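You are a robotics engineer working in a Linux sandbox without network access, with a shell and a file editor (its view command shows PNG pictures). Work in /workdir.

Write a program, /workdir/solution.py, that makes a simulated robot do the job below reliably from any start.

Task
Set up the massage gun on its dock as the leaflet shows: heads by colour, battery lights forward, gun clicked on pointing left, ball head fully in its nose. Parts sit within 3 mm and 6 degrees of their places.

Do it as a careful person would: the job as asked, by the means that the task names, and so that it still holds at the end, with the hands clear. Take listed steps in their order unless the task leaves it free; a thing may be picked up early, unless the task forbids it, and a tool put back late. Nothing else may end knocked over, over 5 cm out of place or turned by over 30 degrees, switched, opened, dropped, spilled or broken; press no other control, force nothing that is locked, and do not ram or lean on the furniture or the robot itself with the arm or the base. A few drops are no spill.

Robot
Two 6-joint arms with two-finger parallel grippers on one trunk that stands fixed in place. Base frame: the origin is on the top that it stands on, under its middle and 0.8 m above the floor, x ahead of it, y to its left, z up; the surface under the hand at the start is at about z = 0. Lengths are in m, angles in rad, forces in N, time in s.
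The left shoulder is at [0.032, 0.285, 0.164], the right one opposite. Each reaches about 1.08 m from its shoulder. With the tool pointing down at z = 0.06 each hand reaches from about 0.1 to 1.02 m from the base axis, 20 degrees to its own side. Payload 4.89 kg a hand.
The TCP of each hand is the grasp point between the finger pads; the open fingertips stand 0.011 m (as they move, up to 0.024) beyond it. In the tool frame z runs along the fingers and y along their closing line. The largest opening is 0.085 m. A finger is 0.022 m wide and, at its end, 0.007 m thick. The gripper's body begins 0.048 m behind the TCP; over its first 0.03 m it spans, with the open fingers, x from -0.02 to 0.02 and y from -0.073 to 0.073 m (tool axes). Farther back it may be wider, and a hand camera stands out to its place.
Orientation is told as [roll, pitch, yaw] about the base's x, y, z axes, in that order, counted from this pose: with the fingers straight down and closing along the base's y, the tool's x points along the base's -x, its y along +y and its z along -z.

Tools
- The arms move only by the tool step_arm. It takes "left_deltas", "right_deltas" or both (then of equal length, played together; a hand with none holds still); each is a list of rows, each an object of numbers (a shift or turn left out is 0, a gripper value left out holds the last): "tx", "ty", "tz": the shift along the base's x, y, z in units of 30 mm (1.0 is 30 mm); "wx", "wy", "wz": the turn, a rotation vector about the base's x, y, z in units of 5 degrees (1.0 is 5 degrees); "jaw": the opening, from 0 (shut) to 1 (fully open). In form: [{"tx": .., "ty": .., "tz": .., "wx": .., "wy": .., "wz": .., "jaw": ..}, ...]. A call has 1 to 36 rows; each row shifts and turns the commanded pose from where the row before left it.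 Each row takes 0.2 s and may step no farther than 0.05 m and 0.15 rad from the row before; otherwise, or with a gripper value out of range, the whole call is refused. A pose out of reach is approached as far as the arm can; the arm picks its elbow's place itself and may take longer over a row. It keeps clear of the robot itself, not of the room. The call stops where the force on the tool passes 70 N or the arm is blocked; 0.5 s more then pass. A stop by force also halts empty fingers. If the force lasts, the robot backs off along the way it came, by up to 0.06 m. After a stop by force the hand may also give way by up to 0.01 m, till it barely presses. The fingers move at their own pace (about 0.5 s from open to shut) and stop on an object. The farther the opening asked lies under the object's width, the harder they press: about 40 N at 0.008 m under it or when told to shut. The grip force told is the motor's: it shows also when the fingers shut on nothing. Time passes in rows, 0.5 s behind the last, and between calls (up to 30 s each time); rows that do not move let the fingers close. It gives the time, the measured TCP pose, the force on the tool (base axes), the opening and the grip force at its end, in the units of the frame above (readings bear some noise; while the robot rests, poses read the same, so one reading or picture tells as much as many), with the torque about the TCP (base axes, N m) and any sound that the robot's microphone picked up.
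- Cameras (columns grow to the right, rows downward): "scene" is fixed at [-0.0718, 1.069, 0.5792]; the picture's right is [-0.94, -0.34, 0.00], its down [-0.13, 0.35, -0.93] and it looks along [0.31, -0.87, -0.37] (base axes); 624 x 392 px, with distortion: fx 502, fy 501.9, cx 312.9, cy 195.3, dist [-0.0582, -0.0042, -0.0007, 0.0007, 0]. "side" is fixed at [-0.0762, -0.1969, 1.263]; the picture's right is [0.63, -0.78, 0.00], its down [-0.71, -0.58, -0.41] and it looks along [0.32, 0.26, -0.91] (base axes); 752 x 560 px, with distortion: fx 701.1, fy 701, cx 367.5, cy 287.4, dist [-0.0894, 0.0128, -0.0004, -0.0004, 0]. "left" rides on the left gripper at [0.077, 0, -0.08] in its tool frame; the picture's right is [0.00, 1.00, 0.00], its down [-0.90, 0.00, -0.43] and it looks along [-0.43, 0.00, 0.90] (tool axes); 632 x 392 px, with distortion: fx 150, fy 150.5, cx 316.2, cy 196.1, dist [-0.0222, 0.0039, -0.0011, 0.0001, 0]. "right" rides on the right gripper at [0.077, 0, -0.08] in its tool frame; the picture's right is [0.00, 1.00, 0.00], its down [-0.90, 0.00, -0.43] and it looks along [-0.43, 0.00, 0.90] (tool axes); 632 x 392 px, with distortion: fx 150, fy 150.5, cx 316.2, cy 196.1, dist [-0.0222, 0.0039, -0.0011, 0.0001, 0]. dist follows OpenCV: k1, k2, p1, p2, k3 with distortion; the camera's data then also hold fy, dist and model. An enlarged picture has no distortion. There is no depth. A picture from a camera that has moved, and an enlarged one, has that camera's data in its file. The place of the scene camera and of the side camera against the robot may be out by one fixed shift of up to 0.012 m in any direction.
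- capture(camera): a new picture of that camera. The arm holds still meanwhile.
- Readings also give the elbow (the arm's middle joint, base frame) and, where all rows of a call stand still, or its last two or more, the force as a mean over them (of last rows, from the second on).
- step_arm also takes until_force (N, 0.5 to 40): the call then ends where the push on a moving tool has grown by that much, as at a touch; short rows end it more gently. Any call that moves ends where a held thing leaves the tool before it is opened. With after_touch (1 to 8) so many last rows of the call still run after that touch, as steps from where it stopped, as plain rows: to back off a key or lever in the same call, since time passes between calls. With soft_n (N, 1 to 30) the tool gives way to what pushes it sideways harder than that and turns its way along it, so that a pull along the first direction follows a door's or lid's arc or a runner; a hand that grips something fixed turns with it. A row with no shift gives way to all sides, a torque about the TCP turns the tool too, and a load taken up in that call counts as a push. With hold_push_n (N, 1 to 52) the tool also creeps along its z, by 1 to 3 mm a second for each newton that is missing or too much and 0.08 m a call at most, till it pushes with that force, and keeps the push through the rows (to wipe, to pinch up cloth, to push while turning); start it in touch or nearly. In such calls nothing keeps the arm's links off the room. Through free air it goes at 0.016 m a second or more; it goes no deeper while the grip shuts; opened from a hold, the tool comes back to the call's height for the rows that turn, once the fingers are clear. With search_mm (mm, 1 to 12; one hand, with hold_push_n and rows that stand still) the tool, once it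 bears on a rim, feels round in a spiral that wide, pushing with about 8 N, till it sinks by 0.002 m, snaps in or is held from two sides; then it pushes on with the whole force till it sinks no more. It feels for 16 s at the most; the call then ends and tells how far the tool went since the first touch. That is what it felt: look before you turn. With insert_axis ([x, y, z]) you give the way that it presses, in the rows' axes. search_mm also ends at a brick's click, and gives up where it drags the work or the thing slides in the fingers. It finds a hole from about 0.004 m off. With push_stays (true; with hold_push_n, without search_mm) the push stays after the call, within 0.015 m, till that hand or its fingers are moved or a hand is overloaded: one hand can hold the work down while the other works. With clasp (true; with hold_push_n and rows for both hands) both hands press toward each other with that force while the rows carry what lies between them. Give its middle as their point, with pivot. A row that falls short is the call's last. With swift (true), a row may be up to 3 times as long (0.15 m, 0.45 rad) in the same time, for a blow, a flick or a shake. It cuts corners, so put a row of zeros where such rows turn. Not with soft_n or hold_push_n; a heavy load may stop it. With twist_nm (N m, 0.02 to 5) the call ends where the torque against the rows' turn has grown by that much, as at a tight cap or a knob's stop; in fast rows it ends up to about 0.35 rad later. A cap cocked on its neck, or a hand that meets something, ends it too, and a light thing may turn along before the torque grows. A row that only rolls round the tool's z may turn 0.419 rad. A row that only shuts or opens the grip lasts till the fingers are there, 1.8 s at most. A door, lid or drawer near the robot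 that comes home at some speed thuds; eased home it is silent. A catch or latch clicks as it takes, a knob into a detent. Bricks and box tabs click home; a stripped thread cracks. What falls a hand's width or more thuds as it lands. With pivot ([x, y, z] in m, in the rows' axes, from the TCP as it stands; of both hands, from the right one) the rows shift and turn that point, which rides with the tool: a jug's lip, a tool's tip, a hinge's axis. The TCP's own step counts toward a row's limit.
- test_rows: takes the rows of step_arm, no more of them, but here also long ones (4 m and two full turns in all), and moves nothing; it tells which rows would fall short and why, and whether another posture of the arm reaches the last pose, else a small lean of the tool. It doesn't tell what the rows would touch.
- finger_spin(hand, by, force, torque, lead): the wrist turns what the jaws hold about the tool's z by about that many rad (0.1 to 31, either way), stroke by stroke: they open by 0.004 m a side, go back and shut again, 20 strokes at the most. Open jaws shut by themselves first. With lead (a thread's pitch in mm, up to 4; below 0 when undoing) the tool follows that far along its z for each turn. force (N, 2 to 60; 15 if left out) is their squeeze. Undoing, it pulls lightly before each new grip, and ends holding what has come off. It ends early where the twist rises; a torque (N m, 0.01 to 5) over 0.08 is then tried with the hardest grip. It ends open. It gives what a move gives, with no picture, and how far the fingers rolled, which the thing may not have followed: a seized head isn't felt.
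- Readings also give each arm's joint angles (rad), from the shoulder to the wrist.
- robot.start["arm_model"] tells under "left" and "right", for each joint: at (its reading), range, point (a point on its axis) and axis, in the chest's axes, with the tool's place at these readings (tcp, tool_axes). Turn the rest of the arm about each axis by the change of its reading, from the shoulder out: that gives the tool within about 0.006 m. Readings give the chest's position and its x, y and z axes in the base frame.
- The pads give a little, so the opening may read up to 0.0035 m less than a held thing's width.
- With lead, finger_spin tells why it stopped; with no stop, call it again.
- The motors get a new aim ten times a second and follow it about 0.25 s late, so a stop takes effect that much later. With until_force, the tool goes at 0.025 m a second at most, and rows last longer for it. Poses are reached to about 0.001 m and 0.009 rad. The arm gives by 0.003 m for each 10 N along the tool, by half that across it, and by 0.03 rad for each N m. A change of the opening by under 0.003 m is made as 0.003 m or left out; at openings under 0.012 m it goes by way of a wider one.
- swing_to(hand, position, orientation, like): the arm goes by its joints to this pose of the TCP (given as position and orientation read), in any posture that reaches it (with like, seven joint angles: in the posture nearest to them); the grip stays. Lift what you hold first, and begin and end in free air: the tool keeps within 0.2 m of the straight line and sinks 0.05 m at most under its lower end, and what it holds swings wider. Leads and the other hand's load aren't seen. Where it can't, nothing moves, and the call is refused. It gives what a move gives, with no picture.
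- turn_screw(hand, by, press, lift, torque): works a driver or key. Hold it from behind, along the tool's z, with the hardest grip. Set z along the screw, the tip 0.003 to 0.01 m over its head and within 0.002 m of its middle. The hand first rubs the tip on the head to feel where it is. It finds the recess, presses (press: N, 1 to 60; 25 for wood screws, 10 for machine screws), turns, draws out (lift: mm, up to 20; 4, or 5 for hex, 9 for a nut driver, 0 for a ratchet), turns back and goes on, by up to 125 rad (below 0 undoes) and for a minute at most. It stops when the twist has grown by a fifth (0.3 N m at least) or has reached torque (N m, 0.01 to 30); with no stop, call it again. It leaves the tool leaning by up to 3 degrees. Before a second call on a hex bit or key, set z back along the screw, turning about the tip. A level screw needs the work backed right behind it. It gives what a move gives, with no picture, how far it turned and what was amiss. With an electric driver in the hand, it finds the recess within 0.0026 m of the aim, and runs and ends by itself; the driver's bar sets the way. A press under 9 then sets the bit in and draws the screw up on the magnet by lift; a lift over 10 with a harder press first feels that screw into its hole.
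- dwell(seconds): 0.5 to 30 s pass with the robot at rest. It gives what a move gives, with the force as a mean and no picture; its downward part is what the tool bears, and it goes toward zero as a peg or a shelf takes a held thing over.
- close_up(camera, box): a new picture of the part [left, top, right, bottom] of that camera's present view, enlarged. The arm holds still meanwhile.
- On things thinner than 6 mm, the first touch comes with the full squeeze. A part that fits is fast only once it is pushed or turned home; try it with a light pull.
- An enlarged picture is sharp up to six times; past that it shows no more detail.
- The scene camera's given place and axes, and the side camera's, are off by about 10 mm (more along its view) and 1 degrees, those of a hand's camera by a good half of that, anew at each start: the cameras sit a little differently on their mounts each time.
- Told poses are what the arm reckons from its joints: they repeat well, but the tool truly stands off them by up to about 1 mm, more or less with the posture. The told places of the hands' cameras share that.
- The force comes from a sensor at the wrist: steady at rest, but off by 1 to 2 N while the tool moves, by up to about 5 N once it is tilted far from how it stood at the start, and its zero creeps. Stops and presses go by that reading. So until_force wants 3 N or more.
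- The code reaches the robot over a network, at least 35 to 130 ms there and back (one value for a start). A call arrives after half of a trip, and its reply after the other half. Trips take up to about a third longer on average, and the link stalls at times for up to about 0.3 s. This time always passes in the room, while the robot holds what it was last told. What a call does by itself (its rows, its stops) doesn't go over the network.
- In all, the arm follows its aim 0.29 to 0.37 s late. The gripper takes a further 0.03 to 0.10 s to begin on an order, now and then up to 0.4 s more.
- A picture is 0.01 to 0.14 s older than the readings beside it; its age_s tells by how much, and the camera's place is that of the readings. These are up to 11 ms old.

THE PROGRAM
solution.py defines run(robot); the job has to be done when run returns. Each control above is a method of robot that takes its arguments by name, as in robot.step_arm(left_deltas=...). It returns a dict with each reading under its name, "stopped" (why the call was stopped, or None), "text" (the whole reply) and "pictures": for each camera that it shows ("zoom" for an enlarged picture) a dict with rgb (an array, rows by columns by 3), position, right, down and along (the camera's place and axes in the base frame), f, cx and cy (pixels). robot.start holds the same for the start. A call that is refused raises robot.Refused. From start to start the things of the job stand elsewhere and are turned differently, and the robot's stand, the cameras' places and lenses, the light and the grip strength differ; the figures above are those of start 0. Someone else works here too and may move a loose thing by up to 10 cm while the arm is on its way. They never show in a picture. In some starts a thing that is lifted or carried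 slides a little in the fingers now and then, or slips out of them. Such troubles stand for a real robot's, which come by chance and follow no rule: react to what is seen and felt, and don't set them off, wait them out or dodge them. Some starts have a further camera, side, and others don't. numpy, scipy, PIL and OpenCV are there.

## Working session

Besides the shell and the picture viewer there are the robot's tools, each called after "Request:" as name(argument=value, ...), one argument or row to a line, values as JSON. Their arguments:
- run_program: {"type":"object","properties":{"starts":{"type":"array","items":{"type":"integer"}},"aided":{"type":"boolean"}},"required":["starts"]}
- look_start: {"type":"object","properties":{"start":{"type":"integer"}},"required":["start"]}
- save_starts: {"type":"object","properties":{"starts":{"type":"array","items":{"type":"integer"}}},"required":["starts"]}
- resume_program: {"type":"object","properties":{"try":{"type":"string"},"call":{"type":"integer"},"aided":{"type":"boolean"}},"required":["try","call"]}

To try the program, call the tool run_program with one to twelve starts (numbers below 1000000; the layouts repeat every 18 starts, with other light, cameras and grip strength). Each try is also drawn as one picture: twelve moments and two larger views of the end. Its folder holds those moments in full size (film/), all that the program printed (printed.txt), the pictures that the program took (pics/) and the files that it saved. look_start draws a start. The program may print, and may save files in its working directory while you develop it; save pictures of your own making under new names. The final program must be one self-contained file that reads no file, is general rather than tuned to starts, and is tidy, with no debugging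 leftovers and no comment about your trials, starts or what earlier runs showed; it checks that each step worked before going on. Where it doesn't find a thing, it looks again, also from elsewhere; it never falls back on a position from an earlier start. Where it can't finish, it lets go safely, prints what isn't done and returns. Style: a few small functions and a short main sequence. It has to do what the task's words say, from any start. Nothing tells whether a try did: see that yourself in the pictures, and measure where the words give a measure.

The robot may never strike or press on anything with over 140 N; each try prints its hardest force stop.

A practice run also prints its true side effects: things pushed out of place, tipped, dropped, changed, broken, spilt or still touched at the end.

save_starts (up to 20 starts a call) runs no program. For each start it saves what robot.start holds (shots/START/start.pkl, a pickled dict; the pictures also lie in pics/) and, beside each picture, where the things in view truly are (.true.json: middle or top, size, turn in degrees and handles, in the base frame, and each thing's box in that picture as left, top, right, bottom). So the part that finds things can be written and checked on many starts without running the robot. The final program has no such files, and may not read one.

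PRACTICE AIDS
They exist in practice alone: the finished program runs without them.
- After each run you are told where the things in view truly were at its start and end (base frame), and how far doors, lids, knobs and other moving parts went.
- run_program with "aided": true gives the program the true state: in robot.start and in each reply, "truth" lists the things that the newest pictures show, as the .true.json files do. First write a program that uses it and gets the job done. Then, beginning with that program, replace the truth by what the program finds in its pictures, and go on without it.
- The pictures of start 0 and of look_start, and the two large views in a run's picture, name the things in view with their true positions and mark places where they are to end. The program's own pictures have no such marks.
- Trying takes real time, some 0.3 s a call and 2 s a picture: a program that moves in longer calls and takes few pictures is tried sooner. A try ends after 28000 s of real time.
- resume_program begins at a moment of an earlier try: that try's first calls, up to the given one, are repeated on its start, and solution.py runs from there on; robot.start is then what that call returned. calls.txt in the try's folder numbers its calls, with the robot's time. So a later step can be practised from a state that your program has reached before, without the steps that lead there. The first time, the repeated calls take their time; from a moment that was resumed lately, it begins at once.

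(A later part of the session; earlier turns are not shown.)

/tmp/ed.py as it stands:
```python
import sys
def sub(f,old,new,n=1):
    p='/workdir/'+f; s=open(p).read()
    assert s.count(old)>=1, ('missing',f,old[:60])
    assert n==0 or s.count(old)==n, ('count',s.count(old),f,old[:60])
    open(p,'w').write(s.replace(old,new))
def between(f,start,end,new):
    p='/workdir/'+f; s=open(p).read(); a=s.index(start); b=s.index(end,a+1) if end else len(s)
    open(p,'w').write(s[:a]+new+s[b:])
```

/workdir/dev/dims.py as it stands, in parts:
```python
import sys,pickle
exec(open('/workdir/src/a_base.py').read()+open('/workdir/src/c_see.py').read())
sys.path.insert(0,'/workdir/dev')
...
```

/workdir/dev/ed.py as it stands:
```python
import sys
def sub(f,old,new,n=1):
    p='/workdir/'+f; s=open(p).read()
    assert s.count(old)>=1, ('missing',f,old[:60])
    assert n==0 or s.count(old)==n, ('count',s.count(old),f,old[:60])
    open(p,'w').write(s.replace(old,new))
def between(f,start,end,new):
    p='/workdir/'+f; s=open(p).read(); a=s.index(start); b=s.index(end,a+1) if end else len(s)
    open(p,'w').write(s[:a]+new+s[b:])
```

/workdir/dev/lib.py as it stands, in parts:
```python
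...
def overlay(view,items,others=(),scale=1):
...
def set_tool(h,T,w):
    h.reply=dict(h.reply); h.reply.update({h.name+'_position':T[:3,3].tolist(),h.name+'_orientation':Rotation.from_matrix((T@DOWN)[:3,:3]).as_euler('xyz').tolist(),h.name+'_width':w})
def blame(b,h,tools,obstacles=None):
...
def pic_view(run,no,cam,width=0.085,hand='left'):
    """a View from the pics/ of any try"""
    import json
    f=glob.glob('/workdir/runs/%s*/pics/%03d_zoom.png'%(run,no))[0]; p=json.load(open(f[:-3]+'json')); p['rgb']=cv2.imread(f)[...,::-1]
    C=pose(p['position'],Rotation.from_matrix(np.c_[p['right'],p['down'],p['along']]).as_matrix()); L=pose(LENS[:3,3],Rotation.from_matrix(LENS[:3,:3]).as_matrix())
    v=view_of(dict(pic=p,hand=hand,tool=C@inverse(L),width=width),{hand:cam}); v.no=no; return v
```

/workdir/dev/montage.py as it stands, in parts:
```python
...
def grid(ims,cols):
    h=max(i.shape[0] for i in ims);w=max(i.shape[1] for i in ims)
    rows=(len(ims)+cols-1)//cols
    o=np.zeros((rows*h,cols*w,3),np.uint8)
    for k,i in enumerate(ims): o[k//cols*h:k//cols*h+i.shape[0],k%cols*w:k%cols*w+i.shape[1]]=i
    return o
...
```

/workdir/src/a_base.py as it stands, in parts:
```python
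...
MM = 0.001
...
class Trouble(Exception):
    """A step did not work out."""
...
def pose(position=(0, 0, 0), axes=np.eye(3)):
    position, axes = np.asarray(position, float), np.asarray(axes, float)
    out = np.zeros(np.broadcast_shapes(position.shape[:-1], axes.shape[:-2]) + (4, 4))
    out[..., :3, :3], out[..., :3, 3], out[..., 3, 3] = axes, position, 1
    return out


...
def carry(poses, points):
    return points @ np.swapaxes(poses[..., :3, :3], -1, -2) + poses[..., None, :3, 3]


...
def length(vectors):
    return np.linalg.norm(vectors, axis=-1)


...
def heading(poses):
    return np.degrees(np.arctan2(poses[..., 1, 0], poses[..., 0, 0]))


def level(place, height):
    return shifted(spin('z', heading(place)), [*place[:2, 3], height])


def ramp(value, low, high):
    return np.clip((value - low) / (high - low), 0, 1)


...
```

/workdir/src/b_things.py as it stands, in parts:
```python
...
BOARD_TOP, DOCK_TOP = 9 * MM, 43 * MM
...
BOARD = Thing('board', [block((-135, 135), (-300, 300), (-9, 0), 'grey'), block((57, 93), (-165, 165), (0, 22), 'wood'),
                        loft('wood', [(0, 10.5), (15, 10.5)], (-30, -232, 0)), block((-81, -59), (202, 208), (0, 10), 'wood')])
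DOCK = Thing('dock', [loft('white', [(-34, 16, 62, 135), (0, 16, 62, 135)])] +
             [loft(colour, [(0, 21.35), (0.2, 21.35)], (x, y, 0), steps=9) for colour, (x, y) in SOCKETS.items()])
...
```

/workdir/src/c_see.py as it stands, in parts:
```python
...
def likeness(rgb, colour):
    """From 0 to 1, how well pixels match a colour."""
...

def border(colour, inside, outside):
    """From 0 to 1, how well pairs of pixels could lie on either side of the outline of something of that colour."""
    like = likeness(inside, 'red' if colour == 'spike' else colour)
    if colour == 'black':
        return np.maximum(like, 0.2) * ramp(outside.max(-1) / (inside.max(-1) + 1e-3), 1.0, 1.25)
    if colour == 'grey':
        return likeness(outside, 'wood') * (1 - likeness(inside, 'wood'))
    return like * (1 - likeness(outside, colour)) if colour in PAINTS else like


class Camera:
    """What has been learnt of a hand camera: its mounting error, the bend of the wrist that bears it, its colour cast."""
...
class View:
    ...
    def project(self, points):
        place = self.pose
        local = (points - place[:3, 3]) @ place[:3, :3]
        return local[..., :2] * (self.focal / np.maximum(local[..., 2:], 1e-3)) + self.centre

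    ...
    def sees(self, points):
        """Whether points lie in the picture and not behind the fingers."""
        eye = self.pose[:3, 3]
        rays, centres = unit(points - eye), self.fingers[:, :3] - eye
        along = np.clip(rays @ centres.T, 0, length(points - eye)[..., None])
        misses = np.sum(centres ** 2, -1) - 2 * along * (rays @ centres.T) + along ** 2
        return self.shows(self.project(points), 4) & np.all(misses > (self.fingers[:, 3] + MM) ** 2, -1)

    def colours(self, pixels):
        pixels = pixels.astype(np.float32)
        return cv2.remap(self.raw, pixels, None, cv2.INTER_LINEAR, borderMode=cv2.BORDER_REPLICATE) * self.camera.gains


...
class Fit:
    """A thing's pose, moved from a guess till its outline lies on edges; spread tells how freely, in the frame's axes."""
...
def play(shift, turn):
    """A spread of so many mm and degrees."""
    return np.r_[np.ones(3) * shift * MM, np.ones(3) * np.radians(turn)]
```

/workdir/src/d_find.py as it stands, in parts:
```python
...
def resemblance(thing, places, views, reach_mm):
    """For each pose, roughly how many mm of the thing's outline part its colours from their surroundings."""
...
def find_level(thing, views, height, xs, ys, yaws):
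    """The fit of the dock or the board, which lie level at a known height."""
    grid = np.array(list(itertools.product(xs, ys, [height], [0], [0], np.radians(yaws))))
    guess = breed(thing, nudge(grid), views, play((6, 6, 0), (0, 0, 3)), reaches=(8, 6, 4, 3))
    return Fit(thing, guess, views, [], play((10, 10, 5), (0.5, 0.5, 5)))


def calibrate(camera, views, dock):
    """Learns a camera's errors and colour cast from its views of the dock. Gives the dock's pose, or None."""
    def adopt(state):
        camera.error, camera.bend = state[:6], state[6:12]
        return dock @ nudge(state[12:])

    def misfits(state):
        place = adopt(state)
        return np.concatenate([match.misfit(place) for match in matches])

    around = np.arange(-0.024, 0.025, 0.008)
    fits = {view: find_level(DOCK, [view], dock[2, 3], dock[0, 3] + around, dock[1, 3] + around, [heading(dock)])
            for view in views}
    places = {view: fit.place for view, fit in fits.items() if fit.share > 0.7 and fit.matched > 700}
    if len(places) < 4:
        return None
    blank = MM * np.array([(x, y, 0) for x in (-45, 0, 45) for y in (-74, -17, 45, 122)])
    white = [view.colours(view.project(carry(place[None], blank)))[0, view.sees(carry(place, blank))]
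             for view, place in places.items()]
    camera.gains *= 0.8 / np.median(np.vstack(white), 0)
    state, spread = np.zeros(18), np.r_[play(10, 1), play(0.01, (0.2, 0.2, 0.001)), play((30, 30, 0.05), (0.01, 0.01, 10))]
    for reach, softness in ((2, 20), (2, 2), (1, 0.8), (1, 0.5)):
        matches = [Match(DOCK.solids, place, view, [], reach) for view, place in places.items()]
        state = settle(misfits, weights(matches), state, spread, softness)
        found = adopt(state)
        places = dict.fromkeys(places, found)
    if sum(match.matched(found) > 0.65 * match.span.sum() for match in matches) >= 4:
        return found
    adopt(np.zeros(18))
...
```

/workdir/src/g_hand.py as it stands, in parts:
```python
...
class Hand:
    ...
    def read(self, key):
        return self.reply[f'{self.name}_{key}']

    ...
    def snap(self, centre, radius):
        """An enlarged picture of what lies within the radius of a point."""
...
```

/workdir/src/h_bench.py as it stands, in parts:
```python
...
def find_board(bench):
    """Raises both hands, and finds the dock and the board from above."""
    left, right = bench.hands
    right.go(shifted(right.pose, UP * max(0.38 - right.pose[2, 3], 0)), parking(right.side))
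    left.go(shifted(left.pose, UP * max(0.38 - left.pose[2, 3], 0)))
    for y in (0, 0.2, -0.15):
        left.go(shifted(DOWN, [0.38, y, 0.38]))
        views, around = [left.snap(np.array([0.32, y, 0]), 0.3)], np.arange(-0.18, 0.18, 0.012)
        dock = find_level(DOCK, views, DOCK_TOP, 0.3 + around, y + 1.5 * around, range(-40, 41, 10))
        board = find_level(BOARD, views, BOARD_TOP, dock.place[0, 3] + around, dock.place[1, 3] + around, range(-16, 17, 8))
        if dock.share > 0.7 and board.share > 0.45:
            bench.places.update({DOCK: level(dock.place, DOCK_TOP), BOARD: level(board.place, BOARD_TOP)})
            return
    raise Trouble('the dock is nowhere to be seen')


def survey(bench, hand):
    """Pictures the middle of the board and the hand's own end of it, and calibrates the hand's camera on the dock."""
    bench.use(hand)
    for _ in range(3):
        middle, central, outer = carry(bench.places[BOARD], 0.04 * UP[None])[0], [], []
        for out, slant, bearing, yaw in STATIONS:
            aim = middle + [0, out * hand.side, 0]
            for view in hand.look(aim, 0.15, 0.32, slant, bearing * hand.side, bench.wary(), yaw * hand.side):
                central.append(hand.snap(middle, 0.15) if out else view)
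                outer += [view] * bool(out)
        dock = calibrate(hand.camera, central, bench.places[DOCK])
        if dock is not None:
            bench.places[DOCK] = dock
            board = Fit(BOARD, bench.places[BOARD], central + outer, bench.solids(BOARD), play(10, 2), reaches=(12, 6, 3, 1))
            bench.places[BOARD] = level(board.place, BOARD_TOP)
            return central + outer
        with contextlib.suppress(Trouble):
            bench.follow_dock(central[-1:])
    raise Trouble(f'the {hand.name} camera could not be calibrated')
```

View /tmp/g.png

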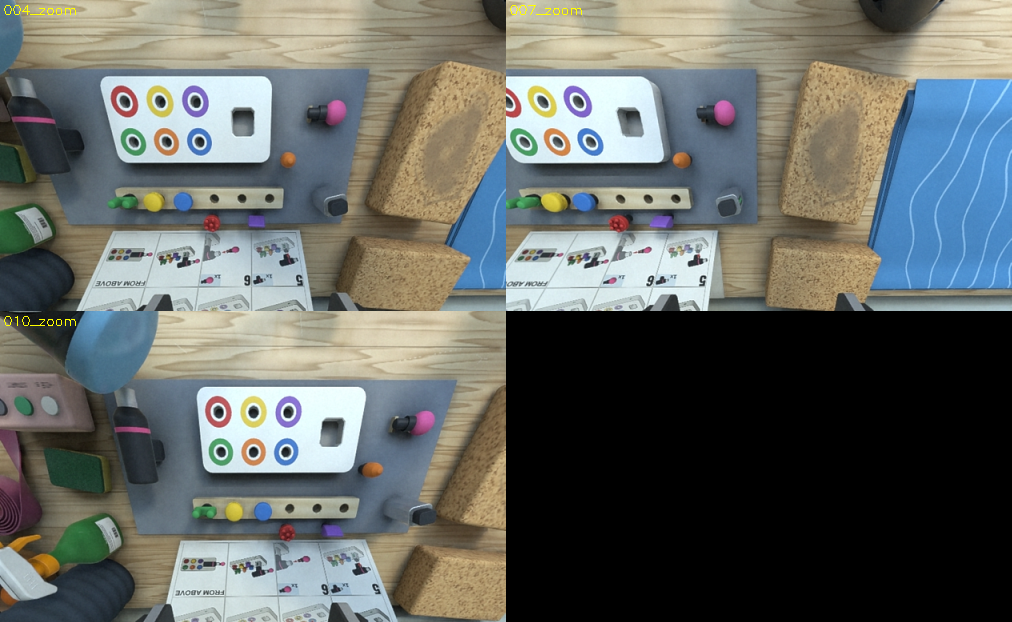

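```bash
cd /workdir; cat > /tmp/t4.py <<'E'
exec(open('/workdir/dev/lib.py').read())
for no,y in ((4,0),(7,.2),(10,-.15)):
    cam=Camera(); v=pic_view('028_start435',no,cam); views=[v]; around=np.arange(-0.18,0.18,0.012)
    dock=find_level(DOCK,views,DOCK_TOP,0.3+around,y+1.5*around,range(-40,41,10))
    board=find_level(BOARD,views,BOARD_TOP,dock.place[0,3]+around,dock.place[1,3]+around,range(-16,17,8))
    print(no,'dock',round(dock.share,2),dock.place[:3,3],'board',round(board.share,2),board.place[:3,3],heading(board.place))
    blank = MM * np.array([(x, y, 0) for x in (-45, 0, 45) for y in (-74, -17, 45, 122)])
    w=v.colours(v.project(carry(dock.place[None], blank)))[0]; print('white',np.median(w,0))
    cam.gains*=0.8/np.median(w,0)
    board=find_level(BOARD,views,BOARD_TOP,dock.place[0,3]+around,dock.place[1,3]+around,range(-16,17,8))
    print('  balanced: board',round(board.share,2),board.place[:3,3],heading(board.place))
E
python3 /tmp/t4.py
```

```text
4 dock 1.0 [ 0.2622 -0.1054  0.0432] board 0.33 [ 0.3161 -0.1062  0.0057] 0.004044212847380142
white [0.8429 0.9226 0.9554]
  balanced: board 0.66 [ 0.3161 -0.106   0.0059] 0.0036235989036569423
7 dock 0.1 [ 0.3139 -0.0506  0.045 ] board 0.26 [ 0.317  -0.0965  0.007 ] 0.005210124924651466
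white [0.7872 0.65   0.5394]
  balanced: board 0.02 [0.1474 0.0991 0.0096] 19.207322920958685
10 dock 1.0 [ 0.2618 -0.1052  0.041 ] board 0.27 [ 0.3167 -0.1047  0.0056] 0.11333829839909355
white [0.8916 0.975  0.9938]
  balanced: board 0.65 [ 0.3166 -0.1072  0.0049] -0.08499141284961827
```

```bash
cd /workdir; cat > /tmp/t5.py <<'E'
exec(open('/workdir/dev/lib.py').read())
import os,json
seen=set(); out=[]
for d in sorted(glob.glob('/workdir/runs/0*_start*'),reverse=True):
    run=os.path.basename(d); s=int(run.split('start')[1])
    if s in seen or int(run[:3])<15: continue
    fs=sorted(glob.glob(d+'/pics/*_zoom.json'))
    if not fs: continue
    p=json.load(open(fs[0]))
    if abs(p['position'][2]-0.46)>0.01 or abs(p['position'][1])>0.01: continue
    seen.add(s); out.append((run,int(os.path.basename(fs[0])[:3])))
print(len(out)); pickle.dump(out,open('/tmp/first.pkl','wb'))
ims=[]
for run,no in out:
    im=cv2.resize(cv2.imread('/workdir/runs/%s/pics/%03d_zoom.png'%(run,no)),None,fx=.25,fy=.25,interpolation=cv2.INTER_AREA); cv2.putText(im,run[9:],(2,12),0,0.4,(0,0,255),1); ims.append(im)
cv2.imwrite('/tmp/g.png',grid(ims,9))
E
python3 /tmp/t5.py
```

```text
73
```

View /tmp/g.png

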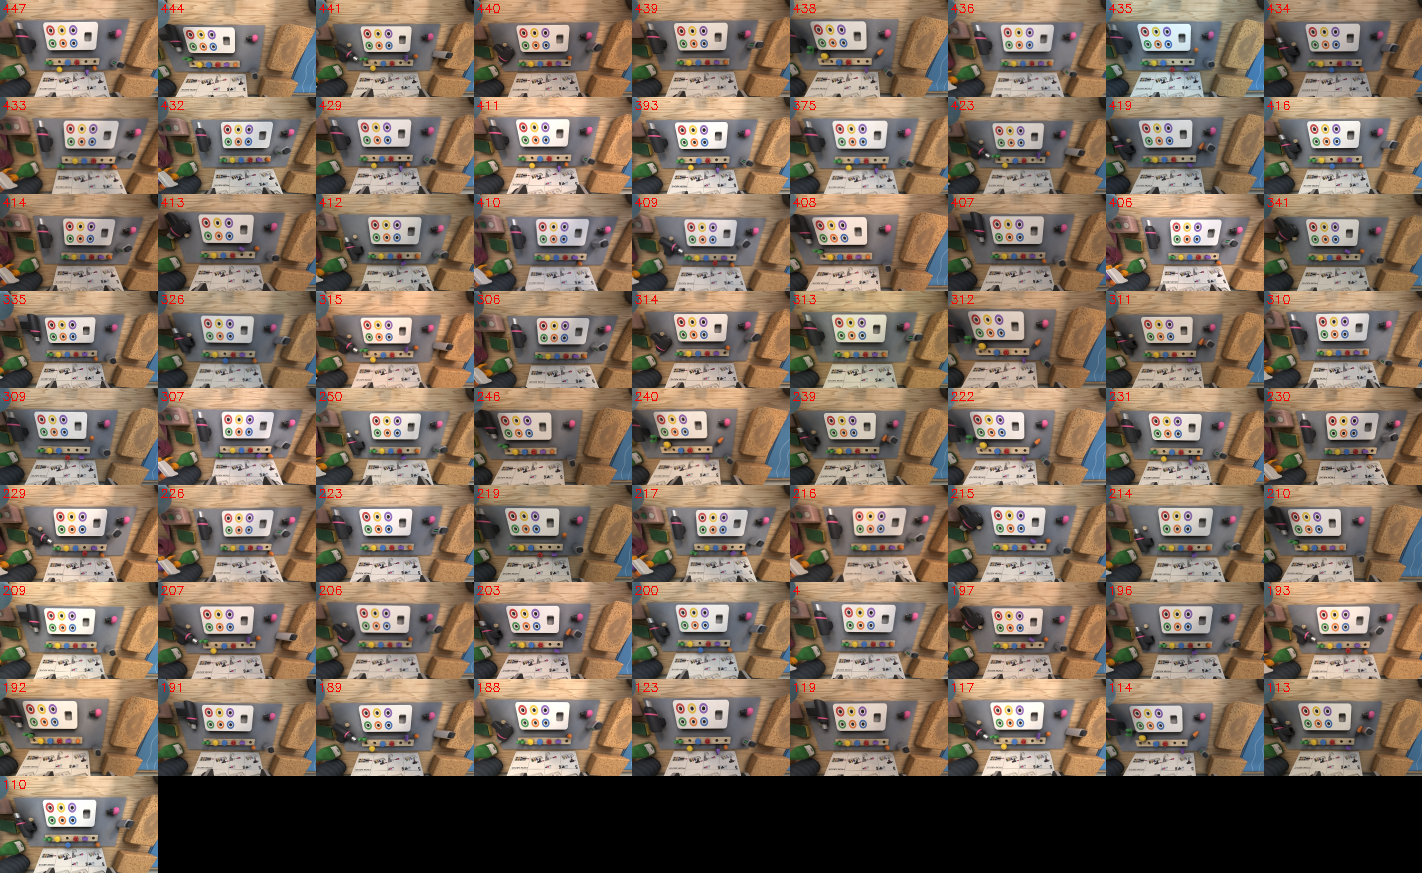

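```bash
cd /workdir; python3 - <<'E'
exec(open('/workdir/dev/ed.py').read())
sub('src/d_find.py','''def calibrate(camera, views, dock):''','''def balance(camera, places):
    """Learns a camera's colour cast from the white top of the dock, whose place is given for each of some views."""
    blank = MM * np.array([(x, y, 0) for x in (-45, 0, 45) for y in (-74, -17, 45, 122)])
    white = [view.colours(view.project(carry(place[None], blank)))[0, view.sees(carry(place, blank))]
             for view, place in places.items()]
    camera.gains *= 0.8 / np.median(np.vstack(white), 0)


def calibrate(camera, views, dock):''')
sub('src/d_find.py','''        return None
    blank = MM * np.array([(x, y, 0) for x in (-45, 0, 45) for y in (-74, -17, 45, 122)])
    white = [view.colours(view.project(carry(place[None], blank)))[0, view.sees(carry(place, blank))]
             for view, place in places.items()]
    camera.gains *= 0.8 / np.median(np.vstack(white), 0)
''','''        return None
    balance(camera, places)
''')
between('src/h_bench.py','''        views, around = [left.snap''','''def survey''','''        view, around = left.snap(np.array([0.32, y, 0]), 0.3), np.arange(-0.18, 0.18, 0.012)
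        dock = find_level(DOCK, [view], DOCK_TOP, 0.3 + around, y + 1.5 * around, range(-40, 41, 10))
        if dock.share < 0.7 or dock.matched < 600:
            continue
        balance(left.camera, {view: dock.place})
        board = find_level(BOARD, [view], BOARD_TOP, dock.place[0, 3] + around, dock.place[1, 3] + around, range(-16, 17, 8))
        if board.share > 0.4:
            bench.places.update({DOCK: level(dock.place, DOCK_TOP), BOARD: level(board.place, BOARD_TOP)})
            return
    raise Trouble('the dock and its board are nowhere to be seen')


''')
E
cat > /tmp/t6.py <<'E'
exec(open('/workdir/dev/lib.py').read())
L=pickle.load(open('/tmp/first.pkl','rb')); rng=np.random.default_rng(int(sys.argv[1])); Y0={**dict.fromkeys((0,1,10,14),.05),**dict.fromkeys((4,13,16),0),**dict.fromkeys((2,7,8,9,11,15,17),-.05),3:-.1,5:-.1,6:-.15,12:-.15}
R=[]
for run,no in L:
    cam=Camera(); v=pic_view(run,no,cam); around=np.arange(-0.18,0.18,0.012); y0=Y0[int(run[9:])%18]; g=np.ones(3)
    if int(sys.argv[1]):
        t=rng.choice([-1,1])*rng.uniform(.08,.16); g=np.array([1-t,1+rng.uniform(-.07,.07),1+t])*rng.uniform(.7,1.2); v.raw=np.clip(v.raw*g,0,1).astype(np.float32)
    dock=find_level(DOCK,[v],DOCK_TOP,0.3+around,1.5*around,range(-40,41,10))
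    balance(cam,{v:dock.place})
    board=find_level(BOARD,[v],BOARD_TOP,dock.place[0,3]+around,dock.place[1,3]+around,range(-16,17,8))
    e=length(board.place[:2,3]-[.32,y0])*1000; R.append((dock.share,dock.matched,board.share,e))
    if dock.share<.85 or board.share<.55 or e>12: print(run,g.round(2),np.round(R[-1],2),flush=True)
R=np.array(R); print('min',R.min(0),'median',np.median(R,0),'max',R.max(0))
E
(timeout 570 python3 /tmp/t6.py 1 > /tmp/o1.txt 2>&1 &); timeout 560 python3 /tmp/t6.py 0; sleep 10; echo CAST; cat /tmp/o1.txt
```

```text
028_start441 [1. 1. 1.] [   1.   1670.34    0.42    4.28]
027_start429 [1. 1. 1.] [   1.   1687.34    0.64   12.1 ]
027_start375 [1. 1. 1.] [   1.   1678.11    0.32   10.14]
026_start413 [1. 1. 1.] [   1.   1692.81    0.64   15.46]
026_start406 [1. 1. 1.] [   1.   1673.35    0.42    3.49]
024_start335 [1. 1. 1.] [   1.   1669.23    0.32    9.29]
024_start306 [1. 1. 1.] [   1.   1665.84    0.77   12.19]
023_start313 [1. 1. 1.] [   1.   1680.22    0.33    6.51]
023_start312 [1. 1. 1.] [   1.   1704.84    0.73   16.15]
022_start250 [1. 1. 1.] [   1.   1673.8     0.41    3.72]
015_start123 [1. 1. 1.] [   1.   1686.31    0.55    8.9 ]
min [   0.9355 1575.7318    0.3151    0.6552] median [   1.     1678.1095    0.6888    5.7992] max [   1.     1704.8399    0.7746   16.1496]
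CAST
028_start441 [1.21 1.01 0.94] [   0.91 1517.03    0.36    8.21]
028_start439 [1.01 0.86 0.8 ] [   0.83 1401.29    0.64    6.59]
027_start429 [1.03 1.15 1.22] [   1.   1687.26    0.61   12.11]
027_start375 [0.69 0.83 0.9 ] [   0.89 1496.42    0.32    2.19]
026_start414 [0.93 0.78 0.69] [   0.82 1372.13    0.74    2.7 ]
026_start413 [1.03 1.23 1.34] [   1.   1691.19    0.64   15.42]
026_start410 [1.17 0.97 0.9 ] [   0.84 1402.13    0.69    3.41]
026_start406 [0.93 1.02 1.16] [   1.   1668.82    0.38    2.14]
024_start315 [1.27 1.13 0.94] [   0.83 1376.54    0.72    6.76]
024_start306 [1.35 1.15 1.05] [   0.91 1514.04    0.77   12.18]
023_start313 [0.66 0.79 0.87] [   0.91 1526.38    0.33    8.32]
023_start312 [1.15 1.02 0.92] [   0.91 1547.95    0.69   15.88]
022_start250 [0.86 1.03 1.14] [   0.9  1502.29    0.43    1.86]
022_start222 [1.04 1.12 1.33] [   1.   1694.93    0.32  173.05]
021_start223 [1.05 1.15 1.29] [   1.   1676.67    0.34    3.04]
020_start206 [0.91 0.77 0.72] [   0.76 1286.81    0.7    11.32]
016_start197 [0.92 1.09 1.26] [   1.   1671.41    0.42    4.45]
016_start192 [1.1  0.91 0.81] [   0.84 1424.97    0.76   10.98]
016_start188 [1.04 1.25 1.31] [   0.91 1530.79    0.07  104.05]
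015_start123 [0.96 1.15 1.28] [   0.99 1669.91    0.31    9.06]
min [   0.7641 1286.8062    0.0676    0.6472] median [   0.9104 1547.9549    0.6889    5.6944] max [   1.     1694.925     0.7747  173.0457]
```

```bash
cd /workdir; cat > /tmp/t7.py <<'E'
exec(open('/workdir/dev/lib.py').read())
L=dict(pickle.load(open('/tmp/first.pkl','rb'))); ims=[]
for run in ('027_start375','024_start335','023_start313','028_start441'):
    cam=Camera(); v=pic_view(run,L[run],cam); around=np.arange(-0.18,0.18,0.012)
    dock=find_level(DOCK,[v],DOCK_TOP,0.3+around,1.5*around,range(-40,41,10)); balance(cam,{v:dock.place})
    for k in range(3):
        t=time.time(); board=find_level(BOARD,[v],BOARD_TOP,dock.place[0,3]+around,dock.place[1,3]+around,range(-16,17,8))
        print(run,round(board.share,2),board.place[:3,3],round(heading(board.place),1),'%.1fs'%(time.time()-t))
        if k==0: ims.append(overlay(v,[(BOARD.solids,board.place)]))
cv2.imwrite('/tmp/g.png',grid(ims,2))
E
python3 /tmp/t7.py
```

```text
027_start375 0.28 [ 0.3228 -0.0555  0.0104] -0.1 0.1s
027_start375 0.28 [ 0.323  -0.056   0.0101] -0.1 0.1s
027_start375 0.32 [ 0.3228 -0.0405  0.0106] -0.0 0.1s
024_start335 0.28 [ 0.3195 -0.056   0.0074] 0.2 0.1s
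024_start335 0.33 [ 0.3208 -0.0561  0.0046] 0.4 0.1s
024_start335 0.33 [ 0.3209 -0.0561  0.0045] 0.4 0.1s
023_start313 0.34 [ 0.3212 -0.0568  0.0098] -0.2 0.1s
023_start313 0.33 [ 0.3215 -0.0593  0.0085] -0.1 0.1s
023_start313 0.33 [ 0.3215 -0.0594  0.0085] -0.1 0.1s
028_start441 0.31 [ 0.3193 -0.0362  0.0113] -0.3 0.1s
028_start441 0.29 [ 0.3198 -0.0375  0.0097] -0.2 0.1s
028_start441 0.3 [ 0.3195 -0.0369  0.0106] -0.2 0.1s
```

View /tmp/g.png

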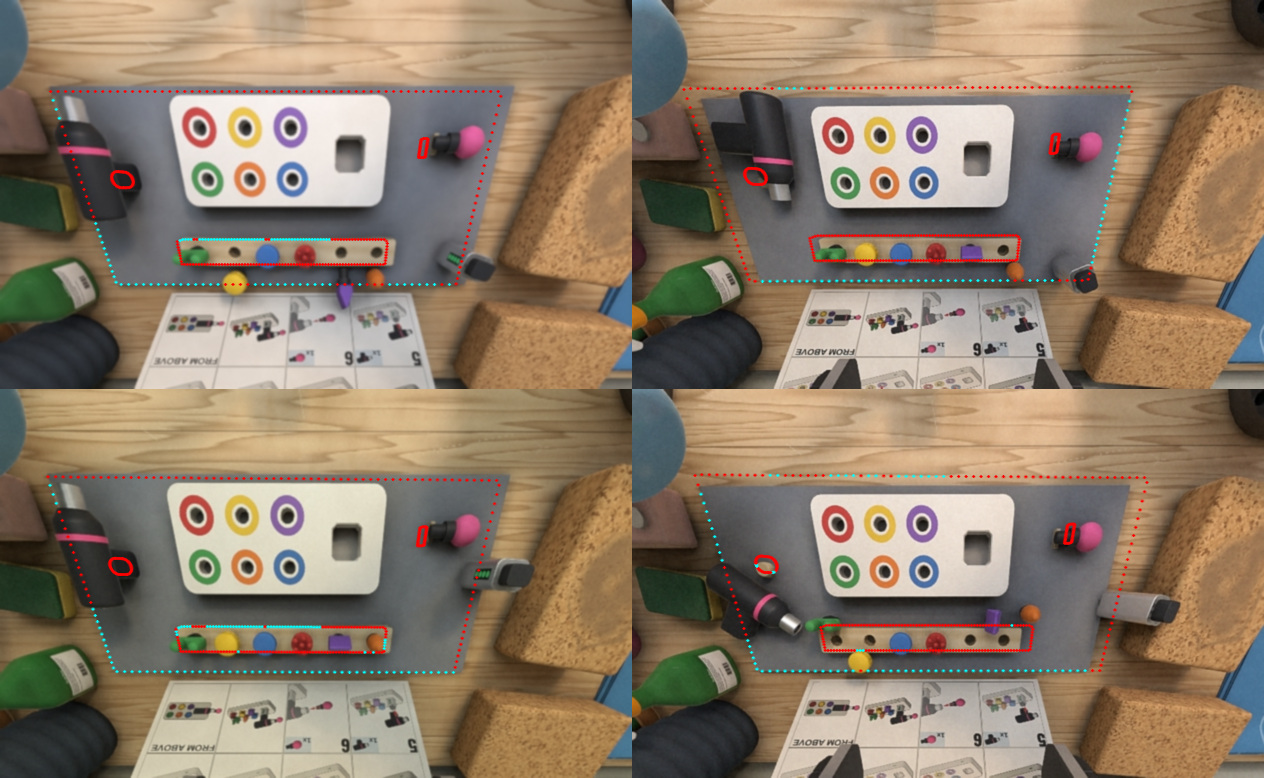

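```bash
cd /workdir; python3 - <<'E'
exec(open('/workdir/dev/ed.py').read())
sub('src/c_see.py','''        return likeness(outside, 'wood') * (1 - likeness(inside, 'wood'))
''','''        return ramp(warmth(outside) - warmth(inside), 0.06, 0.16) * ramp(warmth(inside), 0.15, 0.05)
''')
sub('src/c_see.py','''def border(colour''','''def warmth(rgb):
    return (rgb[..., 0] - rgb[..., 2]) / (rgb[..., 0] + rgb[..., 2] + 0.05)


def border(colour''')
sub('src/h_bench.py','''        if board.share > 0.4:
''','''        board = Fit(BOARD, board.place, [view], [], play(12, 1), reaches=(20, 12, 6, 3, 1))
        if board.share > 0.4:
''')
s=open('/tmp/t6.py').read().replace("    e=length","    board=Fit(BOARD,board.place,[v],[],play(12,1),reaches=(20,12,6,3,1))\n    e=length").replace("e>12","e>17").replace("dock.share<.85","dock.share<.75"); open('/tmp/t6.py','w').write(s)
E
(timeout 570 python3 /tmp/t6.py 1 > /tmp/o1.txt 2>&1; timeout 570 python3 /tmp/t6.py 2 >> /tmp/o1.txt 2>&1) & timeout 560 python3 /tmp/t6.py 0; timeout 560 python3 /tmp/t6.py 3;  wait; echo CAST; cat /tmp/o1.txt
```

```text
026_start408 [1. 1. 1.] [   1.   1690.59    0.52   61.34]
min [   0.9355 1575.7318    0.5229    0.7809] median [   1.     1678.1095    0.6962    5.479 ] max [   1.     1704.8399    0.7769   61.3376]
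028_start435 [0.95 1.08 1.22] [   0.83 1407.75    0.53    6.49]
027_start393 [0.96 1.06 1.29] [   1.   1674.6     0.52    4.08]
min [   0.7641 1274.8188    0.5237    0.8154] median [   0.9139 1540.892     0.7006    5.3997] max [   1.     1701.4697    0.7716   15.9243]
CAST
026_start408 [0.73 0.84 0.89] [   1.   1690.6     0.52   61.39]
min [   0.7641 1286.8062    0.521     0.7839] median [   0.9104 1547.9549    0.6903    5.4783] max [   1.     1694.925     0.7798   61.3863]
028_start435 [0.89 1.04 1.21] [   0.79 1337.13    0.55    6.55]
027_start375 [0.99 1.14 1.31] [   0.96 1617.39    0.54    3.49]
021_start219 [1.   0.88 0.82] [   0.97 1635.51    0.57   33.79]
020_start207 [0.97 1.01 1.18] [   1.   1678.04    0.55   31.96]
min [   0.7855 1319.2646    0.5417    0.7784] median [   0.9216 1544.2334    0.6877    5.7003] max [   1.     1694.6158    0.787    33.7864]
```

```bash
cd /workdir; cat > /tmp/t7.py <<'E'
exec(open('/workdir/dev/lib.py').read())
L=dict(pickle.load(open('/tmp/first.pkl','rb'))); ims=[]
for run in ('026_start408','021_start219'):
    cam=Camera(); v=pic_view(run,L[run],cam); around=np.arange(-0.18,0.18,0.012)
    dock=find_level(DOCK,[v],DOCK_TOP,0.3+around,1.5*around,range(-40,41,10)); balance(cam,{v:dock.place})
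    F=[]
    for k in range(6):
        t=time.time(); board=find_level(BOARD,[v],BOARD_TOP,dock.place[0,3]+around,dock.place[1,3]+around,range(-16,17,8)); p=board.place
        board=Fit(BOARD,board.place,[v],[],play(12,1),reaches=(20,12,6,3,1)); F.append(board)
        print(run,p[:3,3],round(board.share,2),board.place[:3,3],round(heading(board.place),1),resemblance(BOARD,board.place[None],[v],6),'%.1fs'%(time.time()-t))
    ims+=[overlay(v,[(BOARD.solids,f(F,key=lambda b:b.share).place)]) for f in (min,max)]
cv2.imwrite('/tmp/g.png',grid(ims,2))
E
python3 /tmp/t7.py
```

```text
026_start408 [ 0.3172 -0.147   0.0139] 0.76 [ 0.3174 -0.1468  0.014 ] 0.4 [1962.7285] 0.2s
026_start408 [ 0.3172 -0.147   0.0139] 0.76 [ 0.3174 -0.1468  0.014 ] 0.4 [1962.8604] 0.2s
026_start408 [ 0.3173 -0.1469  0.0139] 0.76 [ 0.3174 -0.1468  0.014 ] 0.4 [1962.9284] 0.2s
026_start408 [ 0.3173 -0.1469  0.0139] 0.76 [ 0.3174 -0.1468  0.014 ] 0.4 [1962.8417] 0.2s
026_start408 [ 0.3172 -0.147   0.0138] 0.76 [ 0.3174 -0.1468  0.014 ] 0.4 [1962.8521] 0.2s
026_start408 [ 0.3173 -0.1469  0.0139] 0.76 [ 0.3174 -0.1468  0.014 ] 0.4 [1962.9333] 0.1s
021_start219 [ 0.3173 -0.1056  0.0113] 0.66 [ 0.3173 -0.1058  0.012 ] -0.4 [1843.2226] 0.2s
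021_start219 [ 0.3173 -0.1058  0.0117] 0.65 [ 0.3173 -0.1058  0.012 ] -0.4 [1843.1896] 0.2s
021_start219 [ 0.3173 -0.1058  0.0116] 0.66 [ 0.3173 -0.1058  0.012 ] -0.4 [1843.1833] 0.2s
021_start219 [ 0.3173 -0.1058  0.0119] 0.65 [ 0.3173 -0.1057  0.012 ] -0.4 [1840.2078] 0.2s
021_start219 [ 0.3173 -0.1057  0.0118] 0.65 [ 0.3173 -0.1058  0.012 ] -0.4 [1843.6155] 0.2s
021_start219 [ 0.3173 -0.1057  0.0115] 0.65 [ 0.3173 -0.1058  0.012 ] -0.4 [1840.4766] 0.1s
```

View /tmp/g.png

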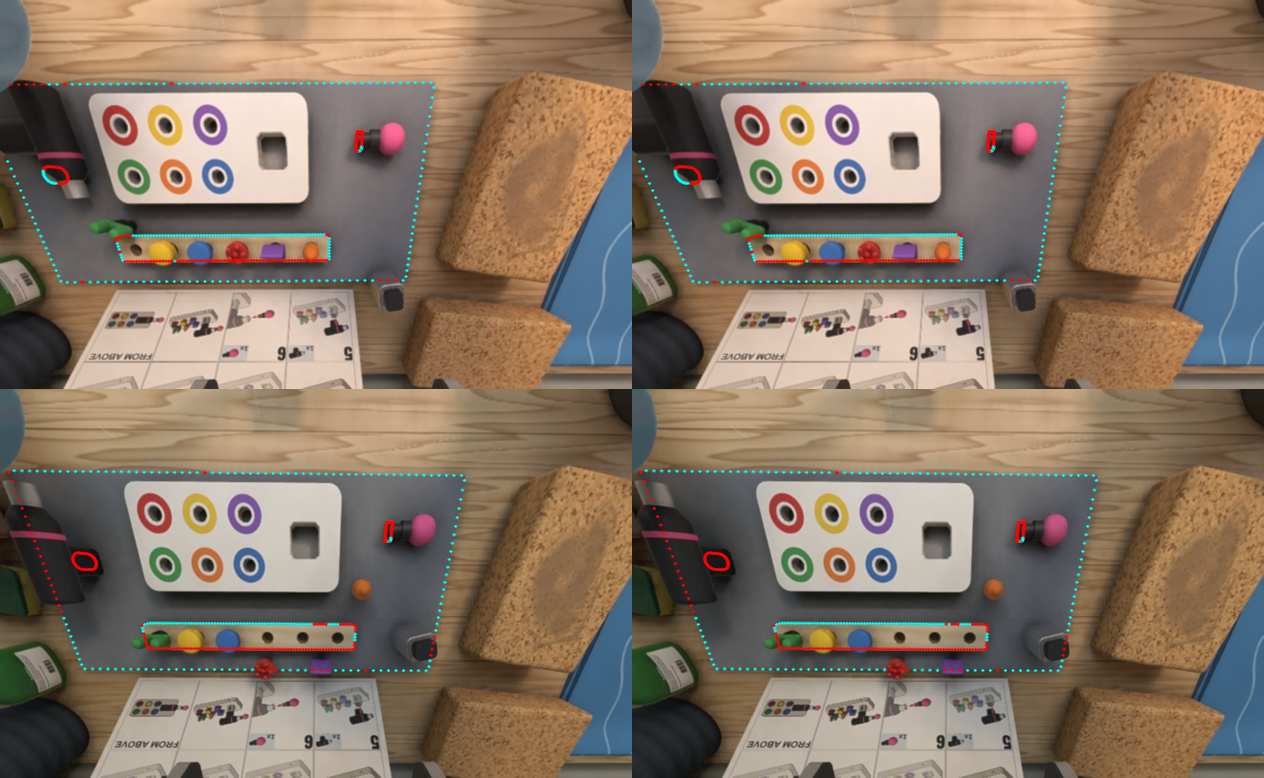

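```bash
cd /workdir; python3 - <<'E'
exec(open('/workdir/dev/ed.py').read())
sub('src/h_bench.py','''        board = find_level(BOARD, [view], BOARD_TOP, dock.place[0, 3] + around, dock.place[1, 3] + around, range(-16, 17, 8))
        board = Fit(BOARD, board.place, [view], [], play(12, 1), reaches=(20, 12, 6, 3, 1))
        if board.share > 0.4:
''','''        rough = find_level(BOARD, [view], BOARD_TOP, dock.place[0, 3] + around, dock.place[1, 3] + around, range(-16, 17, 8))
        board = max((Fit(BOARD, rough.place @ pose([0, slide, 0]), [view], [], play(12, 1), reaches=(20, 12, 6, 3, 1))
                     for slide in around[::3]), key=lambda fit: fit.matched)
        if board.share > 0.45:
''')
s=open('/tmp/t6.py').read().replace("    board=Fit(BOARD,board.place,[v],[],play(12,1),reaches=(20,12,6,3,1))\n","    board=max((Fit(BOARD,board.place@pose([0,s,0]),[v],[],play(12,1),reaches=(20,12,6,3,1)) for s in around[::3]),key=lambda f:f.matched)\n"); open('/tmp/t6.py','w').write(s)
E
(timeout 280 python3 /tmp/t6.py 1 > /tmp/o1.txt 2>&1; timeout 280 python3 /tmp/t6.py 2 >> /tmp/o1.txt 2>&1) & timeout 280 python3 /tmp/t6.py 0; timeout 280 python3 /tmp/t6.py 3;  wait; echo CAST; cat /tmp/o1.txt
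```

```text
min [   0.9355 1575.7318    0.6192    0.7809] median [   1.     1678.1095    0.6984    5.3963] max [   1.     1704.8399    0.7769   15.938 ]
028_start435 [0.95 1.08 1.22] [   0.83 1407.75    0.53    6.49]
027_start393 [0.96 1.06 1.29] [   1.   1674.6     0.52    4.08]
min [   0.7641 1274.8188    0.5237    0.8154] median [   0.9139 1540.892     0.7006    5.3997] max [   1.     1701.4697    0.7716   15.9243]
CAST
min [   0.7641 1286.8062    0.566     0.7839] median [   0.9104 1547.9549    0.6909    5.4718] max [   1.     1694.925     0.7798   15.9261]
028_start435 [0.89 1.04 1.21] [   0.79 1337.13    0.55    6.55]
027_start375 [0.99 1.14 1.31] [   0.96 1617.39    0.54    3.49]
min [   0.7855 1319.2646    0.5417    0.7784] median [   0.9216 1544.2334    0.6906    5.5883] max [   1.     1694.6158    0.787    15.8797]
```

```bash
cd /workdir; cat src/g_hand.py; python3 - <<'E'
import json,glob,os
d='/workdir/runs/028_start441'
L=open(d+'/calls.txt').read().split('\n')
z=[l for l in L if 'close_up' in l]; fs=sorted(glob.glob(d+'/pics/*_zoom.json'))
print(len(z),len(fs))
for l,f in list(zip(z,fs))[45:110]:
    p=json.load(open(f)); print(l.split()[0],l.split()[1],os.path.basename(f)[:3],[round(x,2) for x in p['position']],round(p['f']),end=' | ')
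E
```

```text
# ---------------------------------------------------------------- moving

class Hand:
    """One arm with its gripper and its camera."""

    def __init__(self, robot, name):
        self.robot, self.name, self.side = robot, name, 1 if name == 'left' else -1
        self.reply, self.camera = robot.start, Camera()
        self.load, self.clicked, self.mishaps = np.zeros((0, 4)), False, []

    def read(self, key):
        return self.reply[f'{self.name}_{key}']

    @property
    def pose(self):
        return self.bent(pose(self.read('position'), Rotation.from_euler('xyz', self.read('orientation')).as_matrix()) @ DOWN)

    @property
    def spheres(self):
        return np.vstack([gripper(self.read('width')), self.load])

    def bent(self, tools, way=1):
        """Where the tool truly is when the arm reckons it at these poses; with a way of -1, the reverse."""
        return about(wrist_frame(self.side, tools), way * self.camera.bend) @ tools

    def call(self, control, **arguments):
        try:
            reply = control(**arguments)
        except self.robot.Refused as refusal:
            raise Trouble(f'the robot refused: {refusal}') from refusal
        self.clicked |= any(sound in str(reply.get('heard')) for sound in ('snap', 'click'))
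        return reply

    def send(self, rows, **options):
        """Plays rows, and tells whether something stopped the hand."""
        for first in range(0, len(rows), 36):
            self.reply = self.call(self.robot.step_arm, **{f'{self.name}_deltas': rows[first:first + 36]}, **options)
            if self.reply['stopped']:
                return True
        return False

    def rows(self, poses):
        poses = self.bent(np.concatenate([[self.pose], poses]), -1)
        turns = Rotation.from_matrix(poses[1:, :3, :3] @ poses[:-1, :3, :3].swapaxes(1, 2)).as_rotvec()
        steps = np.c_[np.diff(poses[:, :3, 3], axis=0) / 0.03, np.degrees(turns) / 5]
        return [dict(zip(('tx', 'ty', 'tz', 'wx', 'wy', 'wz'), step)) for step in steps.tolist()]

    def route(self, stops, stride=0.035):
        """The poses of the straight ways through the stops, with a halt at each."""
        ways = [sweep(self.side, a, b, stride) for a, b in zip([self.pose] + stops, stops)]
        return np.concatenate([np.concatenate([way, way[-1:]]) for way in ways])

    def go(self, *stops, within=2 * MM):
        """Moves through free air, and makes sure of having arrived. Where it meets something it goes a little way back."""
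        for way in (list(stops), [stops[-1]], [stops[-1]]):
            route = self.route(way)
            if self.send(self.rows(route)):
                why, passed = self.reply['stopped'], route[:apart(route, self.pose)[0].argmin()]
                if len(passed) and 'left the tool' not in why:
                    self.send(self.rows(self.route(list(passed[:-4:-1]))))
                raise Trouble(f'the {self.name} hand was stopped: {why}')
            off, turned = apart(self.pose, stops[-1])
            if off < within and turned < 300 * within or off > 0.015:
                break
        if off > within + 2 * MM or turned > 300 * within + 1.5:
            raise Trouble(f'the {self.name} hand fell short of its aim')

    def feel(self, target, force, stride=5 * MM):
        """Moves straight on till the target or a touch, and tells how far short it ended."""
        self.send(self.rows(sweep(self.side, self.pose, target, stride)), until_force=force)
        return apart(self.pose, target)[0]

    def exits(self, end, obstacles):
        """The poses straight up, back and inward from a pose that bring the hand no closer to anything: cost, gap, pose."""
        lines, spheres = unit(np.array([UP, -end[:3, 2], hub(self.side, 0.45) - end[:3, 3]])), self.spheres
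        poses = shifted(end, lines[:, None] * np.arange(0, 0.37, 0.015)[:, None])
        gaps = np.array([leeway(self.side, line, spheres, obstacles) for line in poses])
        clear = np.minimum.accumulate(gaps, 1) > min(gaps[0, 0], 5 * MM) - 3 * MM
        lowest = (placed(poses, spheres)[..., 2] - spheres[:, 3]).min(-1)
        costs = apart(poses, end)[0] * [[1], [1.5], [2]] + ramp(lowest, 0.125, 0) / 2
        clear[1:, 0], clear[:, np.arange(25) % 3 > 0] = False, False
        return list(zip(costs[clear], gaps[clear], poses[clear]))

    def way(self, target, obstacles):
        """The stops of a clear way to the target: out into the open, across and in again; or None."""
        start, best, widest = self.pose, None, 0
        choices = itertools.product(self.exits(start, obstacles), self.exits(target, obstacles), (0, 0.3))
        for (_, gap_a, a), (_, gap_b, b), detour in sorted(choices, key=lambda c: c[0][0] + c[1][0] + c[2]):
            if min(gap_a, gap_b) > widest + 2 * MM:
                turns = sweep(self.side, a, b)[:, :3, :3]
                stops = [a] + [pose(hub(self.side, max(a[2, 3], b[2, 3])), turns[len(turns) // 2])] * bool(detour) + [b]
                crossing = np.concatenate([sweep(self.side, *leg, 0.015) for leg in itertools.pairwise(stops)])
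                gap = min(gap_a, leeway(self.side, crossing, self.spheres, obstacles).min())
                if gap > widest + 2 * MM:
                    legs = itertools.pairwise([start, *stops, target])
                    best, widest = [stop for before, stop in legs if sum(apart(before, stop)) > MM] or [target], gap
            if widest > 0.02:
                break
        return best

    def travel(self, target, obstacles):
        way = self.way(target, obstacles)
        if not way:
            raise Trouble(f'the {self.name} hand has no clear way')
        self.go(*way)

    def jaws(self, opening):
        self.send([{'jaw': float(np.clip(opening / 0.085, 0, 1))}, {}])
        return self.read('width')

    def snap(self, centre, radius):
        """An enlarged picture of what lies within the radius of a point."""
        x, y, z = carry(inverse(self.pose @ LENS), centre[None])[0]
        middle = np.array([316, 196]) + 150 * np.array([x, y]) / max(z, 0.03)
        half = np.clip(150 * radius / max(z, 0.03), 33, 196) * np.array([316 / 196, 1])
        middle = np.clip(middle, half, [632, 392] - half)
        reply = self.call(self.robot.close_up, camera=self.name, box=np.r_[middle - half, middle + half].astype(int).tolist())
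        fingers = gripper(self.read('width'))
        return View(reply['pictures']['zoom'], self.camera, wrist_frame(self.side, self.pose), centre,
                    placed(self.pose, fingers[fingers[:, 2] > -0.09]))

    def look(self, centre, radius, distance, slant, bearing, obstacles, yaw=None):
        """Takes a picture of a place from a direction, or from as near to that direction as the arm gets."""
        grid = itertools.product((slant, 0.7 * slant, 0.3 * slant), (0, -25, 25, -50, 50), (0, 0.06), range(-180, 180, 30))
        slants, turns, extra, yaws = np.array(list(grid)).T
        tools = upright(np.radians(slants)[:, None] * spin('z', bearing + turns)[:, :3, 1], yaws)
        tools = shifted(tools, centre - (distance + extra)[:, None] * tools[:, :3, 2] - (tools @ LENS)[:, :3, 3])
        twist = abs(posture(self.side, tools)[2] - posture(self.side, self.pose)[2]) if yaw is None \
            else -8 * np.cos(np.radians(yaws - yaw))
        cost = angle(tools[:, :3, 2], tools[0, :3, 2]) + 100 * extra + 3 * twist
        free = leeway(self.side, tools, self.spheres, obstacles) > 0.02
        for tool in tools[free][np.argsort(cost[free])][:20]:
            if way := self.way(tool, obstacles):
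                with contextlib.suppress(Trouble):
                    self.go(*way, within=0.01)
                    return [self.snap(centre, radius)]
                break
        return []


133 133
125 312.5 152 [0.04, -0.15, 0.26] 428 | 127 319.8 154 [0.3, -0.33, 0.26] 425 | 129 327.9 156 [0.23, -0.15, 0.32] 355 | 131 330.6 159 [0.42, 0.04, 0.32] 354 | 133 333.8 161 [0.56, -0.15, 0.35] 355 | 135 337.1 163 [0.42, -0.34, 0.32] 357 | 138 349.0 167 [0.36, -0.15, 0.17] 758 | 139 349.2 168 [0.36, -0.15, 0.17] 216 | 147 363.3 176 [0.28, 0.22, 0.15] 554 | 156 388.6 186 [0.16, 0.18, 0.32] 355 | 158 394.4 189 [0.35, 0.37, 0.32] 353 | 160 401.0 191 [0.54, 0.18, 0.32] 353 | 162 405.3 193 [0.35, -0.01, 0.32] 355 | 166 417.1 198 [0.35, 0.18, 0.2] 787 | 167 417.3 199 [0.35, 0.18, 0.2] 223 | 174 431.7 206 [0.18, 0.01, 0.11] 580 | 175 431.9 207 [0.18, 0.01, 0.11] 233 | 183 448.9 216 [0.17, -0.1, 0.33] 428 | 185 453.2 218 [0.28, -0.23, 0.3] 425 | 188 460.9 221 [0.37, 0.14, 0.2] 677 | 189 461.1 222 [0.37, 0.14, 0.2] 225 | 195 474.2 229 [0.16, -0.04, 0.19] 504 | 196 474.4 230 [0.16, -0.04, 0.19] 285 | 202 488.4 236 [0.11, 0.02, 0.31] 428 | 204 494.1 239 [0.3, 0.14, 0.27] 428 | 207 499.5 242 [0.32, 0.19, 0.21] 487 | 208 499.6 243 [0.32, 0.19, 0.21] 223 | 215 512.4 250 [0.27, -0.07, 0.16] 347 | 216 512.6 251 [0.27, -0.07, 0.16] 273 | 221 519.6 256 [0.26, -0.07, 0.16] 344 | 222 519.8 257 [0.26, -0.07, 0.16] 274 | 226 525.6 262 [0.26, -0.07, 0.17] 343 | 227 525.8 263 [0.26, -0.07, 0.17] 274 | 231 531.1 267 [0.26, -0.07, 0.16] 345 | 232 531.4 268 [0.26, -0.07, 0.16] 276 | 237 541.8 273 [0.26, -0.07, 0.17] 344 | 238 542.0 274 [0.26, -0.07, 0.17] 272 | 243 548.8 280 [0.27, -0.07, 0.16] 345 | 244 549.0 281 [0.27, -0.07, 0.16] 274 | 249 555.8 286 [0.26, -0.07, 0.17] 343 | 250 556.0 287 [0.26,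 -0.07, 0.17] 274 | 255 562.6 292 [0.27, -0.07, 0.17] 343 | 256 562.9 293 [0.27, -0.07, 0.17] 277 | 260 568.3 297 [0.26, -0.07, 0.16] 343 | 261 568.5 298 [0.26, -0.07, 0.16] 269 | 266 575.2 303 [0.26, -0.07, 0.17] 343 | 267 575.4 304 [0.26, -0.07, 0.17] 276 | 274 587.4 312 [0.32, 0.2, 0.19] 347 | 281 605.6 319 [0.17, 0.21, 0.32] 354 | 283 609.9 322 [0.34, 0.48, 0.32] 355 | 285 615.7 324 [0.53, 0.29, 0.32] 355 | 287 620.0 326 [0.34, 0.1, 0.32] 355 | 290 628.4 329 [0.35, 0.38, 0.21] 512 | 291 628.6 330 [0.35, 0.38, 0.21] 233 | 297 640.1 336 [0.26, 0.09, 0.23] 370 | 298 640.4 337 [0.26, 0.09, 0.23] 333 | 304 659.1 344 [0.12, 0.04, 0.31] 427 | 306 665.4 346 [0.33, 0.22, 0.28] 429 | 310 680.2 350 [0.4, -0.23, 0.18] 380 | 311 680.5 351 [0.4, -0.22, 0.18] 226 | 317 694.2 358 [0.24, 0.17, 0.16] 273 | 324 709.1 365 [0.14, 0.17, 0.32] 355 | 326 715.6 367 [0.33, 0.36, 0.32] 353 | 328 719.9 369 [0.52, 0.17, 0.32] 355 | 330 724.1 372 [0.33, -0.02, 0.32] 357 | 
```

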